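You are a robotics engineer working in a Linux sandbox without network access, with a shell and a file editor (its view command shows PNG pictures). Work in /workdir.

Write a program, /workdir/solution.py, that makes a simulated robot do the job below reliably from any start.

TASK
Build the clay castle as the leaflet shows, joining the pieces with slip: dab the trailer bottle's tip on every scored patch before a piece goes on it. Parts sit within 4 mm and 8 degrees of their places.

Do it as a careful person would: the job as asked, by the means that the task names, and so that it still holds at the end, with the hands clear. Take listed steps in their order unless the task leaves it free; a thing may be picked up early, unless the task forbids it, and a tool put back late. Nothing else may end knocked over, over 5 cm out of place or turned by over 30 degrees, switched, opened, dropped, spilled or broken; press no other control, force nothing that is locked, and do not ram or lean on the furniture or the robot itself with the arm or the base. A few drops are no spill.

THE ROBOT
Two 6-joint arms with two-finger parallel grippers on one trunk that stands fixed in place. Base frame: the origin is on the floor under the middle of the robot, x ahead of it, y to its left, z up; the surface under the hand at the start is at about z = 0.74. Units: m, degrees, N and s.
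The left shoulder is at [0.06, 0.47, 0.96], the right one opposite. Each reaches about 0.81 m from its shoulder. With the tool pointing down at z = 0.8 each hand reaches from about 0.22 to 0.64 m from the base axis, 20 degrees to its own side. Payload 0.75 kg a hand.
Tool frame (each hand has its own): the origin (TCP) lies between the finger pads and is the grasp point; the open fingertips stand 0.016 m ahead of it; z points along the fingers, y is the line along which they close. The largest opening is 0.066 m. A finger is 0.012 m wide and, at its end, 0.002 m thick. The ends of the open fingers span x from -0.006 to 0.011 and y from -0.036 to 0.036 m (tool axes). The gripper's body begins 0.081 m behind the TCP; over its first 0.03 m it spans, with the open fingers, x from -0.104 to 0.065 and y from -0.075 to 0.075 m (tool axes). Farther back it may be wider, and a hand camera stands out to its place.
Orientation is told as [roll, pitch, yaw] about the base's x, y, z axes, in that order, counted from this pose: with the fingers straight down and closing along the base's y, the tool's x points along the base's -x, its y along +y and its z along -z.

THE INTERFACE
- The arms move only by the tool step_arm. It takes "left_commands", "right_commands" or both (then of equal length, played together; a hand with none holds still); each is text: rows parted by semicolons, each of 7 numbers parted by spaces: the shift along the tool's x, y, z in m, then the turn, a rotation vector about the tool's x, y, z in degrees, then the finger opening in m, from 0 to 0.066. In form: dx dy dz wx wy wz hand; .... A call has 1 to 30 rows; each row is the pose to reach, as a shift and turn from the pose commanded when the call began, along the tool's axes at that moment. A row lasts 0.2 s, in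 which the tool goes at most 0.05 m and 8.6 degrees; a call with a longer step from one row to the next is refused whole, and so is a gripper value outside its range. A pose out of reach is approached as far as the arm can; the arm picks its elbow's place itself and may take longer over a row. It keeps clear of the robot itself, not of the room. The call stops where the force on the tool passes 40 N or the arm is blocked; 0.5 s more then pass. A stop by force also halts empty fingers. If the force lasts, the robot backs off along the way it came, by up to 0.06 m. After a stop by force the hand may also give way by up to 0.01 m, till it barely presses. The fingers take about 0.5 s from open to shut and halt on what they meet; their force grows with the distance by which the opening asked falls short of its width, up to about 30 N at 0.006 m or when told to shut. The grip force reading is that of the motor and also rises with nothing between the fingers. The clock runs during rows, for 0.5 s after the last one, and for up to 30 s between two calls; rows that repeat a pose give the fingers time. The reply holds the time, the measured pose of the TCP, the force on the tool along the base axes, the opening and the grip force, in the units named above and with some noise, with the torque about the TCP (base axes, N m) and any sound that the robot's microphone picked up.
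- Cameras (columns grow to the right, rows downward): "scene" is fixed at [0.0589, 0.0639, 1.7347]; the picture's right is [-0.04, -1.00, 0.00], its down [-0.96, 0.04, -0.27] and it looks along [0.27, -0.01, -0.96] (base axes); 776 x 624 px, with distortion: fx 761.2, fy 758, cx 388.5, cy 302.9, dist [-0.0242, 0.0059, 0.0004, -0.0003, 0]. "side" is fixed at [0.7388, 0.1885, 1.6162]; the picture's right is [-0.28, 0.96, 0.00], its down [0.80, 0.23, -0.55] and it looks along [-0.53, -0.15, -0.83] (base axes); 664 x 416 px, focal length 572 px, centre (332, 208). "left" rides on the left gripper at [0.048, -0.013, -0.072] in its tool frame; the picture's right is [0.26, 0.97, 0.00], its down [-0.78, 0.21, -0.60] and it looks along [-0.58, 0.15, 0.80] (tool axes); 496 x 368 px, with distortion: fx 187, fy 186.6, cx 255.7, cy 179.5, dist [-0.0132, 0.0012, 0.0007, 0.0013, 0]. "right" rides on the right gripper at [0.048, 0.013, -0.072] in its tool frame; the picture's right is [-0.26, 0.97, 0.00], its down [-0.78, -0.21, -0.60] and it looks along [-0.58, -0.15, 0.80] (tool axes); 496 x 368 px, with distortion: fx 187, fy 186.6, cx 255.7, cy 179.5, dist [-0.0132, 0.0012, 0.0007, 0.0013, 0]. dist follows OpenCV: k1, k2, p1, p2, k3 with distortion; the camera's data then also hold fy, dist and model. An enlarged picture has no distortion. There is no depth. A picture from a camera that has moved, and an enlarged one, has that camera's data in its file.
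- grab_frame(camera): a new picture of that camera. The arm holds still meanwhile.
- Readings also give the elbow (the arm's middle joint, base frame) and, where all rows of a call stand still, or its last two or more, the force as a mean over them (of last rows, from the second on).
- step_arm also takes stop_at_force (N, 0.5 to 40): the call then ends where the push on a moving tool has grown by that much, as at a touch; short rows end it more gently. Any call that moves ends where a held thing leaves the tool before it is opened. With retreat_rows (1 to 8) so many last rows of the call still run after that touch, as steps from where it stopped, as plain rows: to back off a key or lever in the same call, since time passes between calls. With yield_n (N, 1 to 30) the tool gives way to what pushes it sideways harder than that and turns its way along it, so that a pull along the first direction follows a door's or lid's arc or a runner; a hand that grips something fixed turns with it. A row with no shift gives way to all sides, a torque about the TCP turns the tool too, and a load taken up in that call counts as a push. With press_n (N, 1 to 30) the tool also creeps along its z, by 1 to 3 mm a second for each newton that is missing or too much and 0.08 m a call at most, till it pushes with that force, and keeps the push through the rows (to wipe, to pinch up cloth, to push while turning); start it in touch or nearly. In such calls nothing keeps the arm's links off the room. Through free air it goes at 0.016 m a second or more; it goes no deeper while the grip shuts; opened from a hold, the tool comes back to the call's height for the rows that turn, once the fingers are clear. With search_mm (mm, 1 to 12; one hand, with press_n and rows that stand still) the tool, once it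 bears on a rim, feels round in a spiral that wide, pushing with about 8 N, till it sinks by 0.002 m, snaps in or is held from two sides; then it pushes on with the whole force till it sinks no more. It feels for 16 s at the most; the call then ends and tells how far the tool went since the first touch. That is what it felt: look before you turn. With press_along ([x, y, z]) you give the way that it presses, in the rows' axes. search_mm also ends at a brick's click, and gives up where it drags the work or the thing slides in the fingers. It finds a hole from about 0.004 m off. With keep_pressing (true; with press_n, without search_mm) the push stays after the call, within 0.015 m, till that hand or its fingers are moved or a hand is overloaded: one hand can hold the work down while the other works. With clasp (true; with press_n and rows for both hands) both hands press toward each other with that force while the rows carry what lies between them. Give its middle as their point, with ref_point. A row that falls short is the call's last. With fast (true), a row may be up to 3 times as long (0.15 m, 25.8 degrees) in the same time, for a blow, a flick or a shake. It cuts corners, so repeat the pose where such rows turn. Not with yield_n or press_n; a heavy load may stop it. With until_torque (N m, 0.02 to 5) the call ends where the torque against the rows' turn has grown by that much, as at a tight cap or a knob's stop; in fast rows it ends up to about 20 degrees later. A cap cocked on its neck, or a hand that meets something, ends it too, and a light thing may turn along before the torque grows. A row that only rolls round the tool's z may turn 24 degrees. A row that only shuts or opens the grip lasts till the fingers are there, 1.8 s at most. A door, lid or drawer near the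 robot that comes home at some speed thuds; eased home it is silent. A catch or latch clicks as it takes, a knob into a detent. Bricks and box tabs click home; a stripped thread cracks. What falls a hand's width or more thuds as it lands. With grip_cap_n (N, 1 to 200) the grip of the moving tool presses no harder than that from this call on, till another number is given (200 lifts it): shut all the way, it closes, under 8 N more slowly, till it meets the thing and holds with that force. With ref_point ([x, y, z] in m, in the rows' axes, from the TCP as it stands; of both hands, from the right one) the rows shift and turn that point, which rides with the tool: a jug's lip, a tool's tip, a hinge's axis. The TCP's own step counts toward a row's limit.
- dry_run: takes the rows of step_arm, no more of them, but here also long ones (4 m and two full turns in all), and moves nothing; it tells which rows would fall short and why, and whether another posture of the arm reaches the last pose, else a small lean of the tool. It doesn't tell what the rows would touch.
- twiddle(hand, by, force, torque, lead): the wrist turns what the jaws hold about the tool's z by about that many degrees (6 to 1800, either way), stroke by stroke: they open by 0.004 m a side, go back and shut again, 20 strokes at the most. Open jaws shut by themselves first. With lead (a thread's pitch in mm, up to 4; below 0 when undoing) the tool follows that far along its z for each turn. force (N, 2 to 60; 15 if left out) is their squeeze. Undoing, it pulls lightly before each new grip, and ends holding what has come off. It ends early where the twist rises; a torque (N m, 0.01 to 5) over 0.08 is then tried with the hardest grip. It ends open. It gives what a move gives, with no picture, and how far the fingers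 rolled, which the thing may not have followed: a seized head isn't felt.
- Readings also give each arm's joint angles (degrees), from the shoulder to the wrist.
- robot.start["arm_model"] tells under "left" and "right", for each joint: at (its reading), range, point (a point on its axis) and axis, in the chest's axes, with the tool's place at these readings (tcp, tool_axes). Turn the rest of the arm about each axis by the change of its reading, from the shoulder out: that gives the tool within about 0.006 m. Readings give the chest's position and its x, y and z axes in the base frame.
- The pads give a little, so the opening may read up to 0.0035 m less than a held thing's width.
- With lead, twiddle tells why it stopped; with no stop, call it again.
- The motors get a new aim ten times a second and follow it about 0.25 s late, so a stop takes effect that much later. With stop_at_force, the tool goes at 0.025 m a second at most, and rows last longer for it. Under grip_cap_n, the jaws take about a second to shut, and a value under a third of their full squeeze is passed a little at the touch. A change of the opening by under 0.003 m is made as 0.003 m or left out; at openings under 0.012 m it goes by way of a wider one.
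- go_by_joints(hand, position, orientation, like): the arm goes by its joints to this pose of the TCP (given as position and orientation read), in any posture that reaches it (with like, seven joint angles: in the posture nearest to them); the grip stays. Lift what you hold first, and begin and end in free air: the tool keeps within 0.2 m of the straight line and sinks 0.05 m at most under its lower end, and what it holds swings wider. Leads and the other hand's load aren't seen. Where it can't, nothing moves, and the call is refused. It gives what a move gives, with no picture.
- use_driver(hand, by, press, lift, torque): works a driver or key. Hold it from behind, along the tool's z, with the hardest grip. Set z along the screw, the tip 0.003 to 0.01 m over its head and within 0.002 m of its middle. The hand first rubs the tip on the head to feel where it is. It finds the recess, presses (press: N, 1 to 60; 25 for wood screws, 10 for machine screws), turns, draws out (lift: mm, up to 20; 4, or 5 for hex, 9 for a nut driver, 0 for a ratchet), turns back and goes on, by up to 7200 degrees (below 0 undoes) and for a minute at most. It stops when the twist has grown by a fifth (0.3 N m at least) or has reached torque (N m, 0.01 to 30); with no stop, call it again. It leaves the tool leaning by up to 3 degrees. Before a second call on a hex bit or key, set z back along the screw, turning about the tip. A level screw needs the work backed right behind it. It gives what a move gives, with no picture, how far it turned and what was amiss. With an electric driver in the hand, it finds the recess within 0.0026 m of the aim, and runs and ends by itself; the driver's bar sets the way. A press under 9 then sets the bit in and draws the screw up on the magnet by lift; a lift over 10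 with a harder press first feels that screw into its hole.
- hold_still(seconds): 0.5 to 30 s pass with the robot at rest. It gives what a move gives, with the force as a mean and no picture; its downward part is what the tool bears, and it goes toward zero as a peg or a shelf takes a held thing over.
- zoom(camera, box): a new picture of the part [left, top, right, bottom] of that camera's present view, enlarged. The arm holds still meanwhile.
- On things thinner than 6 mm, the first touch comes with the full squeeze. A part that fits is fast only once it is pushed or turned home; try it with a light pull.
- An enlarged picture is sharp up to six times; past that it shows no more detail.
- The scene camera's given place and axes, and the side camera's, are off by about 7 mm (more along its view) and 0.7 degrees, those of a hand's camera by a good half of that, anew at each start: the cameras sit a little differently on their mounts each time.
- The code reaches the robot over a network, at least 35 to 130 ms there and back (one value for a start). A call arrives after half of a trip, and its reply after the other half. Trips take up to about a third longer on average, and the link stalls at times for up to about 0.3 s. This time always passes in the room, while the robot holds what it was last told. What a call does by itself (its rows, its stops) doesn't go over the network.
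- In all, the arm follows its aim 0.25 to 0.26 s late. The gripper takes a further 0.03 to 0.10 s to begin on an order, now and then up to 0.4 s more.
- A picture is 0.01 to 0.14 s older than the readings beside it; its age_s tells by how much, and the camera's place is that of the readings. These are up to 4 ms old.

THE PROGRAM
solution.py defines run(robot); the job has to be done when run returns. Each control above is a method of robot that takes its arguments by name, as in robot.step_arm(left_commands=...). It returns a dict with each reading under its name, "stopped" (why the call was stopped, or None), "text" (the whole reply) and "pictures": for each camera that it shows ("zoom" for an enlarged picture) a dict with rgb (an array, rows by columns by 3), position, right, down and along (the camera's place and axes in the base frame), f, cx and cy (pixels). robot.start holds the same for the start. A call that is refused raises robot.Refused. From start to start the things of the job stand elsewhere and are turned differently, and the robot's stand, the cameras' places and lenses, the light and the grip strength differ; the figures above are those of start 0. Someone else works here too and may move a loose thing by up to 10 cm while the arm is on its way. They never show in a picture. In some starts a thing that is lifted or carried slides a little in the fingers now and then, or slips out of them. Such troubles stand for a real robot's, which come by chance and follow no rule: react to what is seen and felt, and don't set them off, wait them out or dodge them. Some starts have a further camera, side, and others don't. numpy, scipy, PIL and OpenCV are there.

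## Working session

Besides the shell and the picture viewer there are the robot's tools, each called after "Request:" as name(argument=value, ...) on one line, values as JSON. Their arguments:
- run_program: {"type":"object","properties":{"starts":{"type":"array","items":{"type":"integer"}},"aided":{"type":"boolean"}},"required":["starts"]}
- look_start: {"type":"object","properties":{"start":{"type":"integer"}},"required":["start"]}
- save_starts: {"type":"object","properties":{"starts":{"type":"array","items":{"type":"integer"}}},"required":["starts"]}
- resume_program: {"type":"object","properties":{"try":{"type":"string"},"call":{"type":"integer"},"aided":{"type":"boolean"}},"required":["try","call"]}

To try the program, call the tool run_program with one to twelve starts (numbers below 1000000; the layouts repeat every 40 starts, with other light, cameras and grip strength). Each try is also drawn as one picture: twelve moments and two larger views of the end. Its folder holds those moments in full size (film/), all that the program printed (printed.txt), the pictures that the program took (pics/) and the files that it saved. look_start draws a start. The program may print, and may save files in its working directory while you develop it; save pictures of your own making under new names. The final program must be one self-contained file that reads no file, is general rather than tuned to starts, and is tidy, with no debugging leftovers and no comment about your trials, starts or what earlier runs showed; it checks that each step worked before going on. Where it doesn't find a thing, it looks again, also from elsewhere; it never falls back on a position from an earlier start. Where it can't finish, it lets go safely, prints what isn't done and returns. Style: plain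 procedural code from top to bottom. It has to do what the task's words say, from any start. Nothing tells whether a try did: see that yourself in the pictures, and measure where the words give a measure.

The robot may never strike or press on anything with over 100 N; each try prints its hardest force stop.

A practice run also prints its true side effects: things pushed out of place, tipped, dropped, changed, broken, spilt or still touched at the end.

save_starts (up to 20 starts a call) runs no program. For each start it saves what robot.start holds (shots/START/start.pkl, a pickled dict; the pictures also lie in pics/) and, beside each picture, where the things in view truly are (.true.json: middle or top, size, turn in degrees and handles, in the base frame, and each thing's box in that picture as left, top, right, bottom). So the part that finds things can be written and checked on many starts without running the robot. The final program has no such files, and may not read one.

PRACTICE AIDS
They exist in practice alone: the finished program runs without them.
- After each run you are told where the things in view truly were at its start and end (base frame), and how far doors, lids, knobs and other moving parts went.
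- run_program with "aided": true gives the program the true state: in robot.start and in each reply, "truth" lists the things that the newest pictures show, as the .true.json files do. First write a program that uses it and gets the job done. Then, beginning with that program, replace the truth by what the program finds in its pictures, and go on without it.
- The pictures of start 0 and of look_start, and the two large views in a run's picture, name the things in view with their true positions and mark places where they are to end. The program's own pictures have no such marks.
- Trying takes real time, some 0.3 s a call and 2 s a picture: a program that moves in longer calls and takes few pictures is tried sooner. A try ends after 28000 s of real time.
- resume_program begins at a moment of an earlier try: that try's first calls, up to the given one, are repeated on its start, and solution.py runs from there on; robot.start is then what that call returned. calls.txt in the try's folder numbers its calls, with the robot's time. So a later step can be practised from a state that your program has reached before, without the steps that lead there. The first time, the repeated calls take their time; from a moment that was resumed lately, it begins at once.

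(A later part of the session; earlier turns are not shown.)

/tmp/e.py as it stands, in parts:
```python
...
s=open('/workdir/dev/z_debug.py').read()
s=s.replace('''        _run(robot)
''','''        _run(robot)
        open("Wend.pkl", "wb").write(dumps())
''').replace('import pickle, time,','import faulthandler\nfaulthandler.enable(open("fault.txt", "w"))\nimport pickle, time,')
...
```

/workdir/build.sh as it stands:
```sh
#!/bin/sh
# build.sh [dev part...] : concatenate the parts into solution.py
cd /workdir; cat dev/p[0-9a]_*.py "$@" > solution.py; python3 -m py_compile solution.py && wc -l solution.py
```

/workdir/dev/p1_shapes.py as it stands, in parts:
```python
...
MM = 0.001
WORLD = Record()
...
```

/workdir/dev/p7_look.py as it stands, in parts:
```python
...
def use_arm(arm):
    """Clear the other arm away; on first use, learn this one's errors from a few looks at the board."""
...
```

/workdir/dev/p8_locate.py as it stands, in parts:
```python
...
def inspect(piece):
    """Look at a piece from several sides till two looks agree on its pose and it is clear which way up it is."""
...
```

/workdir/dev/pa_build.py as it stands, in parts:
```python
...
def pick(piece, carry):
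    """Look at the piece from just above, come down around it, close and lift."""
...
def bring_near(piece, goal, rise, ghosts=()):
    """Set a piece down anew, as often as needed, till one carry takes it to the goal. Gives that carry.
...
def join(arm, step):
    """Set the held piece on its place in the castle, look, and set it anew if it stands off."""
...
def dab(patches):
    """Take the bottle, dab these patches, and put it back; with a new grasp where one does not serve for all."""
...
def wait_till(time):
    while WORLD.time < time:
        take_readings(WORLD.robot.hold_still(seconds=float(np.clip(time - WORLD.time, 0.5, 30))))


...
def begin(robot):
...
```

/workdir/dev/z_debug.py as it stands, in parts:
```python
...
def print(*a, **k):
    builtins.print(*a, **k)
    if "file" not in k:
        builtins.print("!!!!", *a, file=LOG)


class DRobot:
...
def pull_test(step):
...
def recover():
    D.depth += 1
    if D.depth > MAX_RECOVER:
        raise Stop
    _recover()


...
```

```bash
cd /workdir
cat > dev/x6.py <<'EOF'


SLIP_LIFE = 1e9


def put(step, age=0):
    goal = WORLD.floor.T @ step.place
    piece = min((t for t in WORLD.pieces if t.kind == step.kind), key=lambda t: np.linalg.norm(t.T[:3, 3] - goal[:3, 3]))
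    carry = bring_near(piece, goal, step.rise)
    wait_till(step.patches[0].dabbed + age - 32)
    pick(piece, carry)
    join(carry.arm, step)
    print(step.kind, "first age", [round(step.joined - p.first) for p in step.patches], "last age", [round(step.joined - p.dabbed) for p in step.patches])


def run(robot):
    robot = DRobot(robot)
    begin(robot)
    recover()
    for arm in WORLD.arms:
        use_arm(arm)
    for piece in WORLD.pieces:
        inspect(piece)
    back, left, right, front = WORLD.rounds[0]
    towers = WORLD.rounds[3][1:]
    variant = WORLD.board.T[0, 3] > 0.39
    steps = [towers[0], back, left, right, towers[1], front]
    patches = [p for s in steps for p in s.patches]
    dab(list(patches))
    for p in patches:
        p.first = p.dabbed
    if variant:
        for step, age in ((back, 235), (left, 260), (right, 285)):
            put(step, age)
    else:
        put(back, 250)
        put(left, 275)
    for step in (towers[0], towers[1], front) if variant else (right, towers[0], front, towers[1]):
        for p in step.patches:
            p.spots = p.spots + np.array([2.5, 0, 0] if step is not right else [0, 2.5, 0]) * MM
        dab(list(step.patches))
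        print("redab", step.kind, "at age", [round(p.dabbed - p.first) for p in step.patches])
        put(step)
    for step in steps:
        try:
            pull_test(step)
        except Trouble as t:
            print(step.kind, str(t)[:60])
            recover()
EOF
./build.sh dev/z_debug.py dev/x6.py; cd runs; for d in 04[0125]_*; do n=$(grep "dab_patch" $d/log.txt | sed 's/.*dab_patch \[ *\([-0-9]*\)\.[0-9]* *\([-0-9]*\)\.[0-9]* *\([0-9]*\).*/\1 \2 \3/' | wc -l); echo -n "${d/start/}:$n "; done
```

```text
2776 solution.py
040_100:15 040_105:9 040_107:14 040_108:15 040_109:13 040_111:15 040_139:11 040_72:6 040_80:0 040_88:15 041_112:13 041_120:13 041_145:13 041_41:9 041_55:13 041_58:13 041_63:13 041_73:15 041_74:16 041_76:13 042_2001:13 042_2010:11 042_2018:13 042_2022:13 042_2032:15 042_2034:13 042_2037:13 042_2039:13 045_2048:13 045_2049:5 045_2059:13 045_2060:13 045_2064:13 045_2067:13 045_2069:13 045_2072:17 045_2075:16 045_2108:15 
```

Request:
run_program(starts=[3039,3018], aided=true)

```text
start 3039: the program crashed; ended at 577 s after 248 calls; force stops 0; side effects: castle side0 is still touched; picture: runs/047_start3039/film.png
truly, at the start (base frame, m): castle floor middle [0.418, -0.02, 0.753], turned -90.0 degrees; gate wall middle [0.373, 0.17, 0.776], turned -90.0 degrees; window wall middle [0.445, 0.155, 0.776], turned -90.0 degrees; short wall middle [0.273, 0.162, 0.776], turned 71.0 degrees; round tower middle [0.444, 0.244, 0.783], turned -67.0 degrees; cone roof middle [0.259, -0.117, 0.769], turned -92.0 degrees; short wall middle [0.272, 0.04, 0.776], turned -1.0 degrees; round tower middle [0.261, 0.224, 0.783], turned -52.0 degrees; cone roof middle [0.255, -0.215, 0.769], turned -122.0 degrees; battlement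 roof middle [0.423, -0.21, 0.758], turned -18.0 degrees; square turret middle [0.256, 0.1, 0.762], turned -139.0 degrees; pyramid spire middle [0.329, -0.016, 0.765], turned -87.0 degrees; slip trailer bottle middle [0.395, -0.305, 0.829], turned -90.0 degrees; trailer stand middle [0.395, -0.305, 0.786], turned -90.0 degrees; clay pieces board middle [0.365, -0.02, 0.744], turned -90.0 degrees; castle leaflet middle [0.622, -0.04, 0.873], turned -90.0 degrees
truly, at the end (base frame, m): castle floor middle [0.419, -0.02, 0.753], turned -90.0 degrees; gate wall middle [0.373, 0.17, 0.776], turned -90.0 degrees; window wall middle [0.449, -0.019, 0.786], turned 90.0 degrees; short wall middle [0.424, -0.055, 0.788], turned 4.0 degrees; round tower middle [0.444, 0.244, 0.783], turned -67.0 degrees; cone roof middle [0.259, -0.117, 0.769], turned -92.0 degrees; short wall middle [0.424, 0.017, 0.786], turned -1.0 degrees; round tower middle [0.261, 0.224, 0.783], turned -52.0 degrees; cone roof middle [0.255, -0.215, 0.769], turned -122.0 degrees; battlement roof middle [0.423, -0.21, 0.758], turned -18.0 degrees; square turret middle [0.256, 0.1, 0.762], turned -139.0 degrees; pyramid spire middle [0.329, -0.016, 0.765], turned -87.0 degrees; clay pieces board middle [0.365, -0.02, 0.744], turned -90.0 degrees; castle leaflet middle [0.622, -0.04, 0.873], turned -90.0 degrees; trailer stand middle [0.394, -0.306, 0.786], turned -90.0 degrees; slip trailer bottle middle [0.395, -0.306, 0.829], turned -87.0 degrees
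window wall first age [255] last age [255]
short wall first age [272] last age [272]
redab short wall at age [282]
Traceback (most recent call last):
  File "solution.py", line 2770, in run
    put(step)
    ~~~^^^^^^
  File "solution.py", line 2739, in put
    join(carry.arm, step)
    ~~~~^^^^^^^^^^^^^^^^^
  File "solution.py", line 2562, in outer
    r = inner(*a, **k)
  File "solution.py", line 2057, in join
    touch_down(arm, tool_for(lead))
    ~~~~~~~~~~^^^^^^^^^^^^^^^^^^^^^
  File "solution.py", line 2562, in outer
    r = inner(*a, **k)
  File "solution.py", line 1856, in touch_down
    raise Trouble(f"the {arm.held.kind} met nothing where it should")
<run_path>.Trouble: the short wall met nothing where it should

start 3018: the program ran to its end; ended at 888 s after 437 calls; force stops 0; side effects: none; picture: runs/047_start3018/film.png
truly, at the start (base frame, m): castle floor middle [0.469, 0.03, 0.753], turned -90.0 degrees; gate wall middle [0.423, 0.22, 0.776], turned -90.0 degrees; window wall middle [0.495, 0.205, 0.776], turned -90.0 degrees; short wall middle [0.403, 0.355, 0.776], turned -150.0 degrees; round tower middle [0.308, 0.243, 0.783], turned 16.0 degrees; cone roof middle [0.364, -0.261, 0.769], turned 170.0 degrees; short wall middle [0.303, 0.091, 0.776], turned 89.0 degrees; round tower middle [0.339, 0.305, 0.783], turned -175.0 degrees; cone roof middle [0.304, -0.159, 0.769], turned 15.0 degrees; battlement roof middle [0.509, -0.128, 0.758], turned -170.0 degrees; square turret middle [0.411, -0.115, 0.762], turned -113.0 degrees; pyramid spire middle [0.399, -0.188, 0.765], turned 19.0 degrees; slip trailer bottle middle [0.445, -0.255, 0.829], turned -90.0 degrees; trailer stand middle [0.445, -0.255, 0.786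], turned -90.0 degrees; clay pieces board middle [0.415, 0.03, 0.744], turned -90.0 degrees; wire scoring tool middle [0.573, 0.309, 0.746], turned -86.0 degrees
truly, at the end (base frame, m): castle floor middle [0.461, 0.041, 0.753], turned -89.0 degrees; gate wall middle [0.445, 0.041, 0.786], turned -89.0 degrees; window wall middle [0.49, 0.041, 0.786], turned -89.0 degrees; short wall middle [0.469, 0.004, 0.786], turned 1.0 degrees; round tower middle [0.467, 0.109, 0.794], turned 47.0 degrees; cone roof middle [0.364, -0.261, 0.769], turned 170.0 degrees; short wall middle [0.467, 0.077, 0.786], turned -178.0 degrees; round tower middle [0.469, -0.026, 0.794], turned 17.0 degrees; cone roof middle [0.304, -0.159, 0.769], turned 15.0 degrees; battlement roof middle [0.509, -0.128, 0.758], turned -170.0 degrees; square turret middle [0.411, -0.115, 0.762], turned -113.0 degrees; pyramid spire middle [0.399, -0.188, 0.765], turned 19.0 degrees; clay pieces board middle [0.415, 0.03, 0.744], turned -90.0 degrees; castle leaflet middle [0.672, 0.01, 0.873], turned -90.0 degrees; right table drawer middle [0.508, 0.135, 0.633], slid to 0.0 (shut 0.0, open 0.32); slip trailer bottle middle [0.444, -0.257, 0.829], turned -90.0 degrees
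truly, parts that move: right table drawer slides from 0 (shut) to 320 (open) mm: 0 at the start, 0 to 0 on the way, 0 at the end
window wall first age [234] last age [234]
short wall first age [267] last age [267]
short wall first age [289] last age [289]
redab tower at age [371]
tower first age [441] last age [70]
redab tower at age [389]
tower first age [456] last age [68]
redab gate wall at age [469, 472]
gate wall first age [546, 531] last age [77, 59]
PULL tower tool 7 floor 5 piece 7
PULL window wall tool 1 floor 1 piece 1
PULL short wall tool 0 floor 1 piece 0
PULL short wall tool 19 floor 0 piece 0
PULL tower tool 3 floor 2 piece 2
PULL gate wall tool 3 floor 4 piece 3
```

```bash
cd /workdir; cat build.sh; wc -l dev/p*.py; cp -r dev dev_bak_7 2>/dev/null; cat dev/pa_build.py
```

```text
#!/bin/sh
# build.sh [dev part...] : concatenate the parts into solution.py
cd /workdir; cat dev/p[0-9a]_*.py "$@" > solution.py; python3 -m py_compile solution.py && wc -l solution.py
   248 dev/p1_shapes.py
   267 dev/p2_vision.py
   260 dev/p3_survey.py
   188 dev/p4_arm.py
    82 dev/p5_identify.py
   136 dev/p6_travel.py
   216 dev/p7_look.py
   176 dev/p8_locate.py
   208 dev/p9_route.py
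   646 dev/pa_build.py
    16 dev/plans.py
  2443 total


# ---------------------------------------------------------------- picking up and setting down

FLOOR_ENDS = np.array([(x, y, 9) for x in (-95, 95) for y in (-30, 0, 30)]) * MM


def clearing_height(piece, tool):
    """How far the fingers must rise from this grasp to be well over the piece."""
    return corners_of(piece)[:, 2].max() - apply(tool, [0, 0, 16 * MM])[2] + 20 * MM


def closed_grip(piece, tool):
    """How a piece sits once the fingers have closed on it from this pose: centred, and flat against the pads."""
    seen = inverse(piece.T) @ tool
    closing, pads = seen[:3, 1], apply(seen, PADS)
    square = closing * (np.abs(closing) == np.abs(closing).max() if piece.shape.turns else np.array([1, 1, 0]))
    square /= np.linalg.norm(square)
    slide = square * (square @ (piece.shape.middle - pads))
    return inverse(twisted(seen, np.r_[slide, rot_vector(rot_between(closing, square))], pads))


def close_on(arm, piece, width):
    set_fingers(arm, 0)
    if not -5 * MM < arm.opening - width < 3 * MM:
        set_fingers(arm, max(width, arm.opening) + 14 * MM)
        piece.lost = True
        raise Trouble(f"the fingers did not close on the {piece.kind}")
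    arm.held, arm.width = piece, width
    arm.grip = arm.first_grip = closed_grip(piece, tool_at(arm))


def pick(piece, carry):
    """Look at the piece from just above, come down around it, close and lift."""
    arm, grasp = carry.arm, carry.grasp
    for thing in present():
        if thing.missed:
            if among(thing, WORLD.pieces):
                refute(thing)
            raise Trouble(f"the {thing.kind} seems to have moved")
    use_arm(arm)
    arm.asked = roomy_opening(piece.T @ grasp, carry.span, without(present(), piece) + [WORLD.leaflet, PLATFORM])
    way = way_out(piece.T @ grasp)
    above = min(clearing_height(piece, piece.T @ grasp), 0.06) * way
    variant = piece.variants[:1]
    for _ in range(3):
        approach(arm, shifted(piece.T @ grasp, above))
        look(arm, [piece], corners_of(piece))
        if variant and variant[0] is not piece.variants[0]:
            raise Trouble(f"the {piece.kind} lies another way up than it seemed")
        distance, angle = miss_of(tool_at(arm), shifted(piece.T @ grasp, above))
        if distance < 4 * MM and angle < 5 * DEG:
            break
    for attempt in range(3):
        settle(arm, joints_for(arm, piece.T @ grasp), way=way)
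        miss = tool_at(arm)[:3, 3] - (piece.T @ grasp)[:3, 3]
        if miss @ way > 7 * MM or attempt == 2 and np.linalg.norm(miss) > 4 * MM:
            raise Trouble(f"the fingers did not get around the {piece.kind}")
        if np.linalg.norm(miss - (miss @ way) * way) < 1.3 * MM and abs(miss @ way) < 1.6 * MM:
            break
    close_on(arm, piece, carry.width)
    if piece is WORLD.bottle:
        back_off(arm, 0.085 * way)
    else:  # A piece that does not lie flat may rest on a round tool, which a brisk lift would set rolling.
        back_off(arm, 0.03 * way, gently=not piece.flat)


def touch_down(arm, tool, before=()):
    """Lower the tool to this pose and on, till what it holds bears lightly. Gives the height where it touched."""
    for depth in np.array([2.5, 4.7, 7.0, 9.5]) * MM:
        short = settle(arm, joints_for(arm, shifted(tool, -depth * UP)), before, touch=True)
        if short > 1.3 * MM:
            return short - depth
        before = ()
    raise Trouble(f"the {arm.held.kind} met nothing where it should")


def release(arm, place):
    """Stop pressing, open the fingers, and leave the piece level on its place."""
    piece = arm.held
    send(arm, [links(arm, arm.q - expected_lag(arm, arm.q, 0.3 * arm.way))[2]])
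    tool = tool_at(arm)
    T = tool @ arm.grip
    piece.T = pose(rot_between(T[:3, :3] @ place[2, :3], UP) @ T[:3, :3], [*T[:2, 3], place[2, 3]])
    piece.flat, piece.sure, piece.rivals = piece is not WORLD.bottle, True, []
    arm.held = None
    set_fingers(arm, roomy_opening(tool, arm.width, without(present(), piece) + [WORLD.leaflet]))


def rise_from(arm, piece):
    tool = tool_at(arm)
    back_off(arm, min(clearing_height(piece, tool), 0.06) * way_out(tool))


def hover_over(arm, anchor, places, rise, aside, extras=0.0):
    """Carry the held thing over the best of these places (in the anchor's frame) and look. Gives that place."""
    grip = None
    for attempt in range(3):
        if grip is not arm.first_grip:
            grip, place = arm.first_grip, places[best_place(arm, anchor.T @ places, rise, extras)]
        above = rise * UP + anchor.T[:3, :3] @ aside
        if anchor is WORLD.floor and attempt == 0:
            view_castle(arm, shifted(anchor.T @ place @ inverse(arm.grip), above - 0.02 * UP))
        approach(arm, shifted(anchor.T @ place @ inverse(arm.grip), above))
        look_at_place(arm, anchor, place)
        distance, angle = miss_of(tool_at(arm) @ arm.grip, shifted(anchor.T @ place, above))
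        if distance < 3.5 * MM and angle < 5 * DEG:
            break
    return place


def held_corners(arm):
    return apply(tool_at(arm) @ arm.grip, arm.held.shape.corners)


def look_at_place(arm, anchor, place):
    points = [held_corners(arm), apply(anchor.T @ place, arm.held.shape.corners)]
    points += [corners_of(anchor)] * (anchor is not WORLD.board)
    look(arm, [anchor] * (anchor is WORLD.stand), np.vstack(points), 0.55)
    if anchor.missed:
        raise Trouble(f"the {anchor.kind} seems to have moved")


def go_over(arm, tool, spots):
    """Go to a place above this tool pose from which the camera shows the most of these spots of the castle."""
    points, things = apply(WORLD.floor.T, spots), present() + WORLD.fixtures
    sideways = (-105, -75, -45, -30, -15, 0, 15, 30, 45, 75, 105)
    moves = np.array(list(itertools.product(sideways, sideways, (28, 70), (0, 22))))
    tools = np.array([shifted(tool @ pose(rot_y(move[3] * DEG)), move[:3] * MM) for move in moves])

    def hindrance(i):
        return unseen_from(arm, tools[i], points, things) if gap(with_load(arm, tools[i]), things) > 9 * MM else np.inf

    cost = np.linalg.norm(moves[:, :3], axis=1) / 60 + moves[:, 3] / 22 + 0.2 * discomfort(arm, tools)
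    best, total = cheapest(cost, hindrance)
    goal = joints_for(arm, tools[best]) if total < np.inf else lifted(arm, joints_for(arm, tool), 0.03)
    drive(arm, way_to(arm, goal) + [(goal, 3), (goal, 1)])


def view_castle(arm, tool):
    """Measure the castle's pose from a place above this tool pose where the floor's rim shows well.
    If the load hides too much of it, the things around it serve as marks."""
    go_over(arm, tool, FLOOR_ENDS)
    floor, points = WORLD.floor, np.vstack([held_corners(arm), corners_of(WORLD.floor)])
    try:
        look(arm, [floor], points, 0.55)
    except Trouble:
        if floor.seen > 25 and floor.match < 0.6:
            raise
        look(arm, [], points, 0.9)


def put_down(arm, anchor, places, rise=0.025, extras=0.0):
    """Set the held thing down on the board or in the stand."""
    piece, place = arm.held, hover_over(arm, anchor, places, rise, np.zeros(3), extras)
    tool = anchor.T @ place @ inverse(arm.grip)
    if touch_down(arm, tool, [(joints_for(arm, shifted(tool, 0.5 * rise * UP)), 3)]) > 9 * MM:
        raise Trouble(f"the {arm.held.kind} met something on its way down")
    release(arm, anchor.T @ place)
    piece.lost = piece.kind in SELF_RIGHTING and tilt_of(piece.T) > 20 * DEG
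    rise_from(arm, piece)
    if piece.lost:
        raise Trouble(f"the {piece.kind} was let go leaning and has to be found again")


def put_away(arm):
    """Free the hand: the bottle goes into its stand, a piece onto the board."""
    piece = arm.held
    if piece is WORLD.bottle:
        likes = likes_of(piece.shape)
        return put_down(arm, WORLD.stand, IN_STAND @ likes, 0.082, 6 * (1 - likes[:, 0, 0]) ** 0.5)
    places, extras = free_places(piece, present(), True)
    likes = likes_of(piece.shape)
    places = (inverse(WORLD.board.T) @ places[:, None] @ likes).reshape(-1, 4, 4)
    put_down(arm, WORLD.board, places, extras=3 * np.repeat(extras, len(likes)))


def lay_down(arm):
    """The last resort for a thing that sits badly in the fingers: lower it by feel on a free place, and let go."""
    piece = arm.held
    places, costs = free_places(body("cone", np.eye(4)), present(), False)
    tools = np.array([pose(tool_at(arm)[:3, :3], T[:3, 3] + (0.03 + 2 * piece.shape.radius) * UP) for T in places])
    tool = tools[np.argmin(3 * costs + discomfort(arm, tools))] if len(places) else tool_at(arm)
    approach(arm, tool)
    while settle(arm, joints_for(arm, tool), touch=True) < 3 * MM and tool[2, 3] > BOARD_Z + 0.02:
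        tool = shifted(tool, -5 * MM * UP)
    piece.lost, arm.held = True, None
    set_fingers(arm, WIDEST)
    back_off(arm, 0.06 * UP)


def free_hand(arm):
    for _ in range(3):
        try:
            return put_away(arm)
        except Trouble:
            if arm.held is None:
                raise
            back_off(arm, 0.02 * UP)
    lay_down(arm)
    raise Trouble(f"the {arm.name} hand could only lay down what it held")


def move_on_board(piece, carry):
    pick(piece, carry)
    put_down(carry.arm, WORLD.board, inverse(WORLD.board.T) @ carry.place @ likes_of(piece.shape))
    look(carry.arm, [piece], corners_of(piece))


def clear_away(points, works_without):
    """Move the loose piece away that keeps the hand from these points; works_without(pieces) tells which it is."""
    def distance(place):
        return np.linalg.norm((points - place)[:, :2], axis=1).min()

    loose = sorted((t for t in present() if among(t, WORLD.pieces)), key=lambda t: distance(middle_of(t)))
    for count, blocker in enumerate(loose[:6], 1):
        if works_without(loose[:count]):
            inspect(blocker)
            near = without(present(), blocker)
            places, costs = free_places(blocker, near, False)
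            costs += [12 * max(1 - distance(T[:3, 3]) / 0.17, 0) for T in places]
            carry = route(blocker, places, costs, 0.04, near) if len(places) else None
            if carry:
                move_on_board(blocker, carry)
            return carry is not None
    return False


def bring_near(piece, goal, rise, ghosts=()):
    """Set a piece down anew, as often as needed, till one carry takes it to the goal. Gives that carry.

    ghosts stand in for pieces that will be in the castle by then."""
    def route_without(pieces):
        return route(piece, [goal], [0], rise, without(present(), piece, *pieces) + list(ghosts))

    for _ in range(7):
        inspect(piece)
        carry = route_without([])
        if carry is None:
            if not clear_away(np.array([middle_of(piece), goal[:3, 3]]), route_without):
                break
        elif carry.last:
            return carry
        else:
            move_on_board(piece, carry)
    piece.lost = True
    raise Trouble(f"no grasp takes the {piece.kind} to its place")


def aim_of(step):
    """The step's place, drawn half way toward where the pieces under it sit, and kept clear of those beside it."""
    offsets = [patch.under.seat[:3, 3] - patch.under.place[:3, 3] for patch in step.patches]
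    aim = shifted(step.place, np.mean(offsets, 0) * [0.5, 0.5, 0])
    beside = [body(other.kind, other.seat) for other in joined_steps() if other.place[2, 3] == step.place[2, 3]]
    for _ in range(3):
        if gap([body(step.kind, aim)], beside) < 1.6 * MM:
            aim = shifted(aim, step.aside / 10)
    return aim


def join(arm, step):
    """Set the held piece on its place in the castle, look, and set it anew if it stands off."""
    piece, floor = arm.held, WORLD.floor
    place = hover_over(arm, floor, aim_of(step) @ likes_of(piece.shape), step.rise, step.aside)

    def tool_for(shift):
        return shifted(floor.T @ place @ inverse(arm.grip), shift)

    beside = joints_for(arm, tool_for(20 * MM * UP + floor.T[:3, :3] @ step.aside))
    settle(arm, joints_for(arm, tool_for(6 * MM * UP)), [(beside, 1 + int(step.rise / 0.012))])
    look_at_place(arm, floor, place)
    if not stays_wet(step, -10):
        raise Trouble(f"the slip for the {piece.kind} has dried")
    lead, step.tried = np.zeros(3), piece
    for allowed in np.array([1.0, 1.0, 1.1, 1.3, 1.5, 1.8, 2.2, 2.8]) * MM:
        touch_down(arm, tool_for(lead))
        if is_near(piece, tool_at(arm) @ arm.grip, floor.T @ place, allowed):
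            release(arm, floor.T @ place)
            if seat_seen(arm, piece) is None or is_near(piece, piece.T, floor.T @ place, allowed + 0.7 * MM):
                rise_from(arm, piece)
                if confirm(arm, step, piece, 3.8 * MM):
                    return
                settle(arm, joints_for(arm, piece.T @ inverse(arm.grip)))
            close_on(arm, piece, arm.width)
        look_at_place(arm, floor, place)
        miss = (tool_at(arm) @ arm.grip - floor.T @ place)[:3, 3] * [1, 1, 0]
        lead = np.clip(lead - 0.6 * miss, -allowed - 0.3 * MM, allowed + 0.3 * MM)
    raise Trouble(f"the {piece.kind} does not settle on its place")


def seat_seen(arm, piece, widest=1.0):
    """Look how a piece stands on the castle; None if the picture does not tell."""
    try:
        look(arm, [piece, WORLD.floor], corners_of(piece, WORLD.floor), 0.55, widest=widest)
    except Trouble:
        return None
    return inverse(WORLD.floor.T) @ piece.T


def is_seated(step, piece, seat, allowed):
    return any(is_near(piece, seat, place, allowed) for place in step.place @ likes_of(piece.shape))


def confirm(arm, step, piece, allowed):
    """Look at a piece that was set on the castle; if it stands in its place, it is part of the castle from now on."""
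    floor = WORLD.floor
    before, seat = inverse(floor.T) @ piece.T, seat_seen(arm, piece)
    if seat is None:
        raise Trouble(f"the {piece.kind} is not seen on the castle")
    if miss_of(seat, before)[0] < 2 * MM:
        seat = twisted(seat, 0.35 * twist_between(seat, before), seat[:3, 3])
    if not is_seated(step, piece, seat, allowed):
        return False
    step.seat, step.joined, step.good = seat, WORLD.time, is_seated(step, piece, seat, 4.2 * MM)
    WORLD.things, WORLD.pieces = without(WORLD.things, piece), without(WORLD.pieces, piece)
    shape_castle()
    return True


def joined_steps():
    return [step for step in itertools.chain(*WORLD.rounds) if step.joined]


def shape_castle():
    """The floor's solid takes in the pieces that are joined to it."""
    parts = [convex(apply(step.seat, part.corners) / MM)
< truncated 1 character >            for step in joined_steps() for part in SHAPES[step.kind].parts]
    WORLD.floor.shape = SHAPES["floor"] = solid(BARE_FLOOR.parts + parts, turns=1)


def measure_castle(arm, side):
    """Look at the whole castle from one side, and measure each piece's seat anew against the floor's rim."""
    floor, steps = WORLD.floor, joined_steps()
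    top = apply(floor.T, [0, 0, 0.5 * floor.shape.height])
    go_view(arm, top, 0.15 + 0.5 * floor.shape.height, UP + 0.4 * side * floor.T[:3, 1], apply(floor.T, FLOOR_ENDS))
    view = look(arm, [floor], corners_of(floor), 0.4)
    plate, pieces = body("bare floor", floor.T), [body(step.kind, floor.T @ step.seat) for step in steps]
    freedoms = [freedom([piece], loose_spread(piece, 0.7)) for piece in pieces]
    fit(view, [plate] + pieces, [freedom(None, spread(2, 0.25), top)] + freedoms, [PLATFORM, WORLD.leaflet],
        without(present(), floor), 3, False)
    for step, piece in zip(steps, pieces):
        change = twist_between(step.seat, inverse(floor.T) @ piece.T)
        step.seat = twisted(step.seat, 0.6 * change * (min(plate.firm, piece.match) > 0.45), step.seat[:3, 3])
    shape_castle()


def review(step):
    """After a trouble, see whether the piece that was being set down stands on its patch; then its slip has set."""
    piece, goal, step.tried = step.tried, WORLD.floor.T @ step.place, None
    if piece.lost or np.linalg.norm(piece.T[:3, 3] - goal[:3, 3]) < 0.02:
        arm, last = nearest_arm(goal[:3, 3]), (piece.T, piece.lost)
        use_arm(arm)
        for turn in (0, 50, -50):
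            outward = rot_z(turn * DEG) @ np.where(step.place[:2, 3].any(), np.sign(step.place[:3, 3]), -1) * [1, 1, 0]
            piece.T, piece.lost = WORLD.floor.T @ step.place, False
            go_view(arm, middle_of(piece), 0.17, UP + 0.6 * WORLD.floor.T[:3, :3] @ outward)
            if seat_seen(arm, piece, 2.5) is not None and confirm(arm, step, piece, 14 * MM):
                return
        piece.T, piece.lost = last


def is_near(piece, T, goal, allowed):
    twist = twist_between(goal, T)
    return (np.linalg.norm(twist[:2]) < allowed and abs(twist[2]) < 4 * MM and np.linalg.norm(twist[3:5]) < 5 * DEG
            and abs(twist[5]) * (piece.shape.turns > 0) < 1.5 * DEG + allowed * 1.2 * DEG / MM)


# ---------------------------------------------------------------- slip

SLIP_LIFE, SETTING_TIME, CARRY_TIME = 210.0, 35.0, 30.0


def dab_spots(patch):
    x, y, z, half_x, half_y = patch
    if half_x == half_y:
        offsets = [(7 * MM * np.cos(a), 7 * MM * np.sin(a)) for a in np.array([90, 210, 330]) * DEG]
    else:
        reach = 0.75 * max(half_x, half_y)
        offsets = np.outer(np.linspace(-reach, reach, 3 if reach < 0.02 else 5), [half_x > half_y, half_x < half_y])
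    return np.array([(x + dx, y + dy, z) for dx, dy in offsets])


def tip_in_view(arm, grip):
    arm.lens.T = arm.mount
    pixel = project(arm.lens, grip[:3, 3])
    return ((pixel > 8) & (pixel < arm.lens.size - 8)).all()


def dab_turn(arm, grip, spots, things):
    """How to hold the bottle at these spots: in reach, clear of the castle, its tip in view. Gives the cost too."""
    leans = [np.eye(3)] + [rot_about(np.array([np.cos(a), np.sin(a), 0]) * tilt * DEG)
                           for tilt in (8, 16, 24, 32, 42) for a in np.arange(12) * np.pi / 6]
    turns = np.array([lean @ rot_z(yaw * DEG) for lean in leans for yaw in range(0, 360, 15)])
    bottles = np.tile(np.eye(4), (len(turns), len(spots), 1, 1))
    bottles[..., :3, :3], bottles[..., :3, 3] = turns[:, None], spots
    tools = bottles @ inverse(grip)
    cost = hand_costs(arm, tools, 0.02).max(1) + (np.arccos(turns[:, 2, 2].clip(-1, 1)) / (28 * DEG)) ** 2
    cost += 0.2 * np.nan_to_num(np.abs(joints_for(arm, tools[:, 0]) - arm.q).max(1))

    def hindrance(i):
        near = 9 * MM
        for tool, T in zip(tools[i], bottles[i]):
            near = min(gap([body("bottle but its tip", T)], things, near),
                       gap(hand_solids(tool, 0.04), things, near + 3 * MM) - 3 * MM)
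            if near < 3 * MM:
                return np.inf
        unseen = hidden(apply(tools[i, 0], arm.mount[:3, 3]), spots + 3 * MM * UP, things, 1 * MM)
        return 4 * (1 - near / (9 * MM)) + 1.5 * unseen.mean()

    best, total = cheapest(cost, hindrance)
    return turns[best], total


def bottle_carry(arm, patches, left_out=()):
    """The grasp of the bottle in its stand that serves these patches best; None if none serves the first."""
    bottle, grasps = WORLD.bottle, grasps_of("bottle")
    things = without(present(), bottle, *left_out) + [WORLD.leaflet, PLATFORM]
    slants = np.arctan2(-grasps.T[:, 2, 0], -grasps.T[:, 2, 2]) / DEG
    likings = grasps.cost + np.abs(slants - 20) / 30 + [1.5 - 1.5 * tip_in_view(arm, inverse(T)) for T in grasps.T]
    best = Record(cost=np.inf)
    for g in sorted(np.flatnonzero((slants > 15) & (slants < 55)), key=lambda g: likings[g]):
        tools = bottle.T @ likes_of(bottle.shape) @ grasps.T[g]
        like, cost = cheapest(hand_costs(arm, tools, 0.085), lambda i: crowding(tools[i], 0.04, things, 0.085))
        cost = cost / 2 + likings[g]
        for k, spots in enumerate(patches):
            if cost < best.cost:
                trouble = dab_turn(arm, inverse(grasps.T[g]), spots, things)[1]
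                cost += max(trouble - 1.5, 0) if trouble < np.inf or k == 0 else 30
        if cost < best.cost:
            best = Record(arm=arm, grasp=inverse(bottle.T) @ tools[like], width=grasps.width[g], span=grasps.width[g],
                          cost=cost)
    return best if best.cost < np.inf else None


def look_at_spots(arm, spots):
    """Look at spots of the castle and at the bottle in the hand."""
    return look(arm, [], np.vstack([apply(WORLD.floor.T, spots), held_corners(arm)]))


def is_bare(view, spot):
    """Whether the score lines still show on a spot of the castle; a drop of slip covers them."""
    grid = np.stack(np.meshgrid(*2 * [np.arange(-16, 17) * 0.4 * MM], [0.7 * MM]), -1)[:, :, 0]
    points, core = apply(WORLD.floor.T, spot + grid), np.s_[11:22, 11:22]
    pixels = project(view, points).astype(np.float32)
    if ((pixels[core] < 3) | (pixels[core] > view.size - 4)).any() or hidden(
            view.T[:3, 3], points[core].reshape(-1, 3), view.riders, 1.5 * MM).any():
        return False
    light = np.log(cv2.remap(view.rgb, pixels, None, cv2.INTER_CUBIC).mean(2).astype(np.float32) + 10)
    lines = cv2.morphologyEx(cv2.GaussianBlur(light, (0, 0), 0.7), cv2.MORPH_BLACKHAT, np.ones((7, 7), np.uint8))
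    return cv2.GaussianBlur(lines, (0, 0), 3.0)[core].min() > 0.06


def dab_patch(arm, spots):
    """Touch these spots of the castle with the bottle's tip till each shows a drop. False if the grip won't do."""
    floor = WORLD.floor
    R, cost = dab_turn(arm, arm.grip, apply(floor.T, spots), present() + [WORLD.leaflet, PLATFORM])
    if cost == np.inf:
        return False
    # A drop leaves the tip just before it touches, while the arm still swings a little about its waist.
    swing = 3 * MM * arm.side * np.cross(UP, floor.T[:3, 3] - shoulder_of(arm))
    count = len(spots)

    def tool_for(spot, height):
        return pose(R, apply(floor.T, spot) - swing + height * UP) @ inverse(arm.grip)

    view_castle(arm, tool_for(spots[0], 0))
    for attempt in range(3):
        approach(arm, tool_for(spots[0], 8 * MM))
        if tip_in_view(arm, arm.grip):
            look_at_spots(arm, spots)
        depth, before = (1.2 + attempt) * MM, ()
        for spot in spots:
            short = settle(arm, joints_for(arm, tool_for(spot, -depth)), before, touch=True)
            if short > 8 * MM:
                raise Trouble("the bottle met something on its way down")
            depth -= 0.5 * (short - 1 * MM)
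            before = [(joints_for(arm, shifted(tool_at(arm), 9 * MM * UP)), 2)]
        back_off(arm, 15 * MM * UP)
        go_over(arm, tool_for(spots[-1], 0), spots)
        view = look_at_spots(arm, spots)
        spots = np.array([spot for spot in spots if is_bare(view, spot)])
        if len(spots) <= (0, count // 2, count - 1)[attempt]:
            return True
    raise Trouble("no slip comes onto a patch")


def bring_bottle_home():
    if not bottle_is_home():
        carry = bring_near(WORLD.bottle, WORLD.stand.T @ IN_STAND, 0.082)
        pick(WORLD.bottle, carry)
        put_away(carry.arm)


def dab(patches):
    """Take the bottle, dab these patches, and put it back; with a new grasp where one does not serve for all."""
    bottle, arm = WORLD.bottle, WORLD.arms[1]
    bring_bottle_home()
    for _ in range(len(patches) + 2):
        spots = [apply(WORLD.floor.T @ patch.under.seat, patch.spots) for patch in patches]
        carry = bottle_carry(arm, spots)
        if carry is None:
            ends = np.array([spots[0][0], middle_of(bottle)])
            if not clear_away(ends, lambda pieces: bottle_carry(arm, spots[:1], pieces)):
                break
            continue
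        pick(bottle, carry)
        while patches:
            wait_till(patches[0].under.joined + SETTING_TIME - 10)
            began = WORLD.time
            if not dab_patch(arm, apply(patches[0].under.seat, patches[0].spots)):
                break
            patches.pop(0).dabbed = began + 8
        put_away(arm)
        if not patches:
            return
    raise Trouble("the bottle cannot be brought to a patch")


def wait_till(time):
    while WORLD.time < time:
        take_readings(WORLD.robot.hold_still(seconds=float(np.clip(time - WORLD.time, 0.5, 30))))


# ---------------------------------------------------------------- the job

def leaflet_steps():
    """The steps in the leaflet's order, in rounds that are dabbed together."""
    def step(kind, place, patches, rise=25, aside=(0, 0), yaw=0):
        patches = [Record(under=under, spots=dab_spots(SHAPES[under.kind].scored[i]), dabbed=-np.inf)
                   for under, i in patches]
        return Record(kind=kind, place=pose(rot_z(yaw * DEG), np.array(place) * MM), patches=patches, rise=rise * MM,
                      aside=np.r_[aside, 0] * MM, tried=None, seat=None, joined=None, good=False)

    floor = Record(kind="floor", place=np.eye(4), seat=np.eye(4), joined=-np.inf)
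    back = step("window wall", (0, 22.5, 10), [(floor, 0)])
    sides = [step("short wall", (37 * x, 0, 10), [(floor, i)], 68, (0, -4), 90) for x, i in ((-1, 1), (1, 2))]
    front = step("gate wall", (0, -22.5, 10), [(floor, 3), (floor, 4)], 68, (0, -4))
    roof = step("roof", (0, 0, 65.3), [(back, 0), (front, 0)])
    turret = step("turret", (0, 0, 75.5), [(roof, 0)])
    spire = step("spire", (0, 0, 103.7), [(turret, 0)])
    towers = [step("tower", (68.3 * x, 0, 10), [(floor, i)], 75, (4 * x, 0)) for x, i in ((-1, 5), (1, 6))]
    cones = [step("cone", (68.3 * x, 0, 80.2), [(tower, 0)], 25, (2 * x, 0)) for x, tower in zip((-1, 1), towers)]
    return [[back, *sides, front], [roof], [turret], [spire, *towers], cones]


def stays_wet(step, seconds):
    return all(WORLD.time + seconds - patch.dabbed < SLIP_LIFE for patch in step.patches)


def build_round(steps):
    """Lay the round's pieces ready, dab their patches, and join as many as the slip stays wet for."""
    if steps[0].tried is not None:
        return review(steps[0])
    for piece in WORLD.pieces:
        if not piece.lost:
            inspect(piece)
    chosen, ghosts = [], []
    for step in steps:
        goal = WORLD.floor.T @ step.place
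        free = [t for t in without(WORLD.pieces, *chosen) if t.kind == step.kind and not t.lost]
        if not free:
            raise Trouble(f"a {step.kind} is not found")
        chosen.append(min(free, key=lambda t: np.linalg.norm(t.T[:3, 3] - goal[:3, 3])))
        bring_near(chosen[-1], goal, step.rise, ghosts)
        ghosts.append(body(step.kind, goal))
    if not stays_wet(steps[0], CARRY_TIME):
        dab([patch for k, step in enumerate(steps) if not stays_wet(step, (k + 3) * CARRY_TIME)
             for patch in step.patches])
    for step, piece in zip(steps, chosen):
        if not stays_wet(step, CARRY_TIME):
            return
        carry = bring_near(piece, WORLD.floor.T @ step.place, step.rise)
        pick(piece, carry)
        join(carry.arm, step)
        for side in (-1, 1):
            measure_castle(carry.arm, side)


def recover():
    """At the start and after a trouble: get the hands out of the work, see where everything is, and free the hands."""
    for arm in WORLD.arms:
        if not arm.parked:
            if arm.held is None and arm.asked == 0:
                arm.asked = 20 * MM
            back_off(arm, (0.085 if arm.held is WORLD.bottle else 0.05) * UP)
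    find_things()
    for arm in WORLD.arms:
        if arm.held is not None:
            free_hand(arm)
    for thing in (WORLD.floor, WORLD.stand, WORLD.bottle):
        if thing.lost:
            raise Trouble(f"the {thing.kind} is not found")


def begin(robot):
    WORLD.robot, WORLD.board, WORLD.leaflet = robot, None, None
    WORLD.arms = [new_arm(name, robot.start) for name in ("left", "right")]
    take_readings(robot.start)
    WORLD.things = [body(kind, np.eye(4)) for kind in ("floor", "stand", "bottle", *LONG_WALLS, "roof", "turret",
                                                       "spire", *2 * ["short wall", "tower", "cone"])]
    for thing in WORLD.things:
        thing.lost = True
    WORLD.floor, WORLD.stand, WORLD.bottle, *WORLD.pieces = WORLD.things
    WORLD.fixtures, WORLD.refuted = [TABLE, PLATFORM], []
    WORLD.rounds = leaflet_steps()


def work():
    """Do what is still to do, from wherever the job stands."""
    for arm in WORLD.arms:
        if arm.looks < 3:
            use_arm(arm)
    for steps in WORLD.rounds:
        while steps[-1].joined is None:
            build_round([step for step in steps if step.joined is None])
    bring_bottle_home()


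def finish():
    """Leave the hands empty and clear of the work, let the last join set, and tell what is not done."""
    for arm, _ in itertools.product(WORLD.arms, range(3)):
        try:
            if arm.held is not None:
                free_hand(arm)
            park(arm)
        except (Trouble, WORLD.robot.Refused, ValueError) as trouble:
            print(f"{WORLD.time:.0f} s: {trouble}")
    steps = list(itertools.chain(*WORLD.rounds))
    wait_till(max(step.joined or 0 for step in steps) + SETTING_TIME)
    for step in steps:
        if not step.good:
            print(f"Not done: a {step.kind} {'sits off its place' if step.joined else 'is not on the castle'}.")
    if WORLD.bottle.lost or not bottle_is_home():
        print("Not done: the bottle is not in its stand.")


def run(robot):
    begin(robot)
    for _ in range(20):
        try:
            recover()
            work()
            break
        except (Trouble, robot.Refused, ValueError) as trouble:
            print(f"{WORLD.time:.0f} s: {trouble}")
    finish()
```

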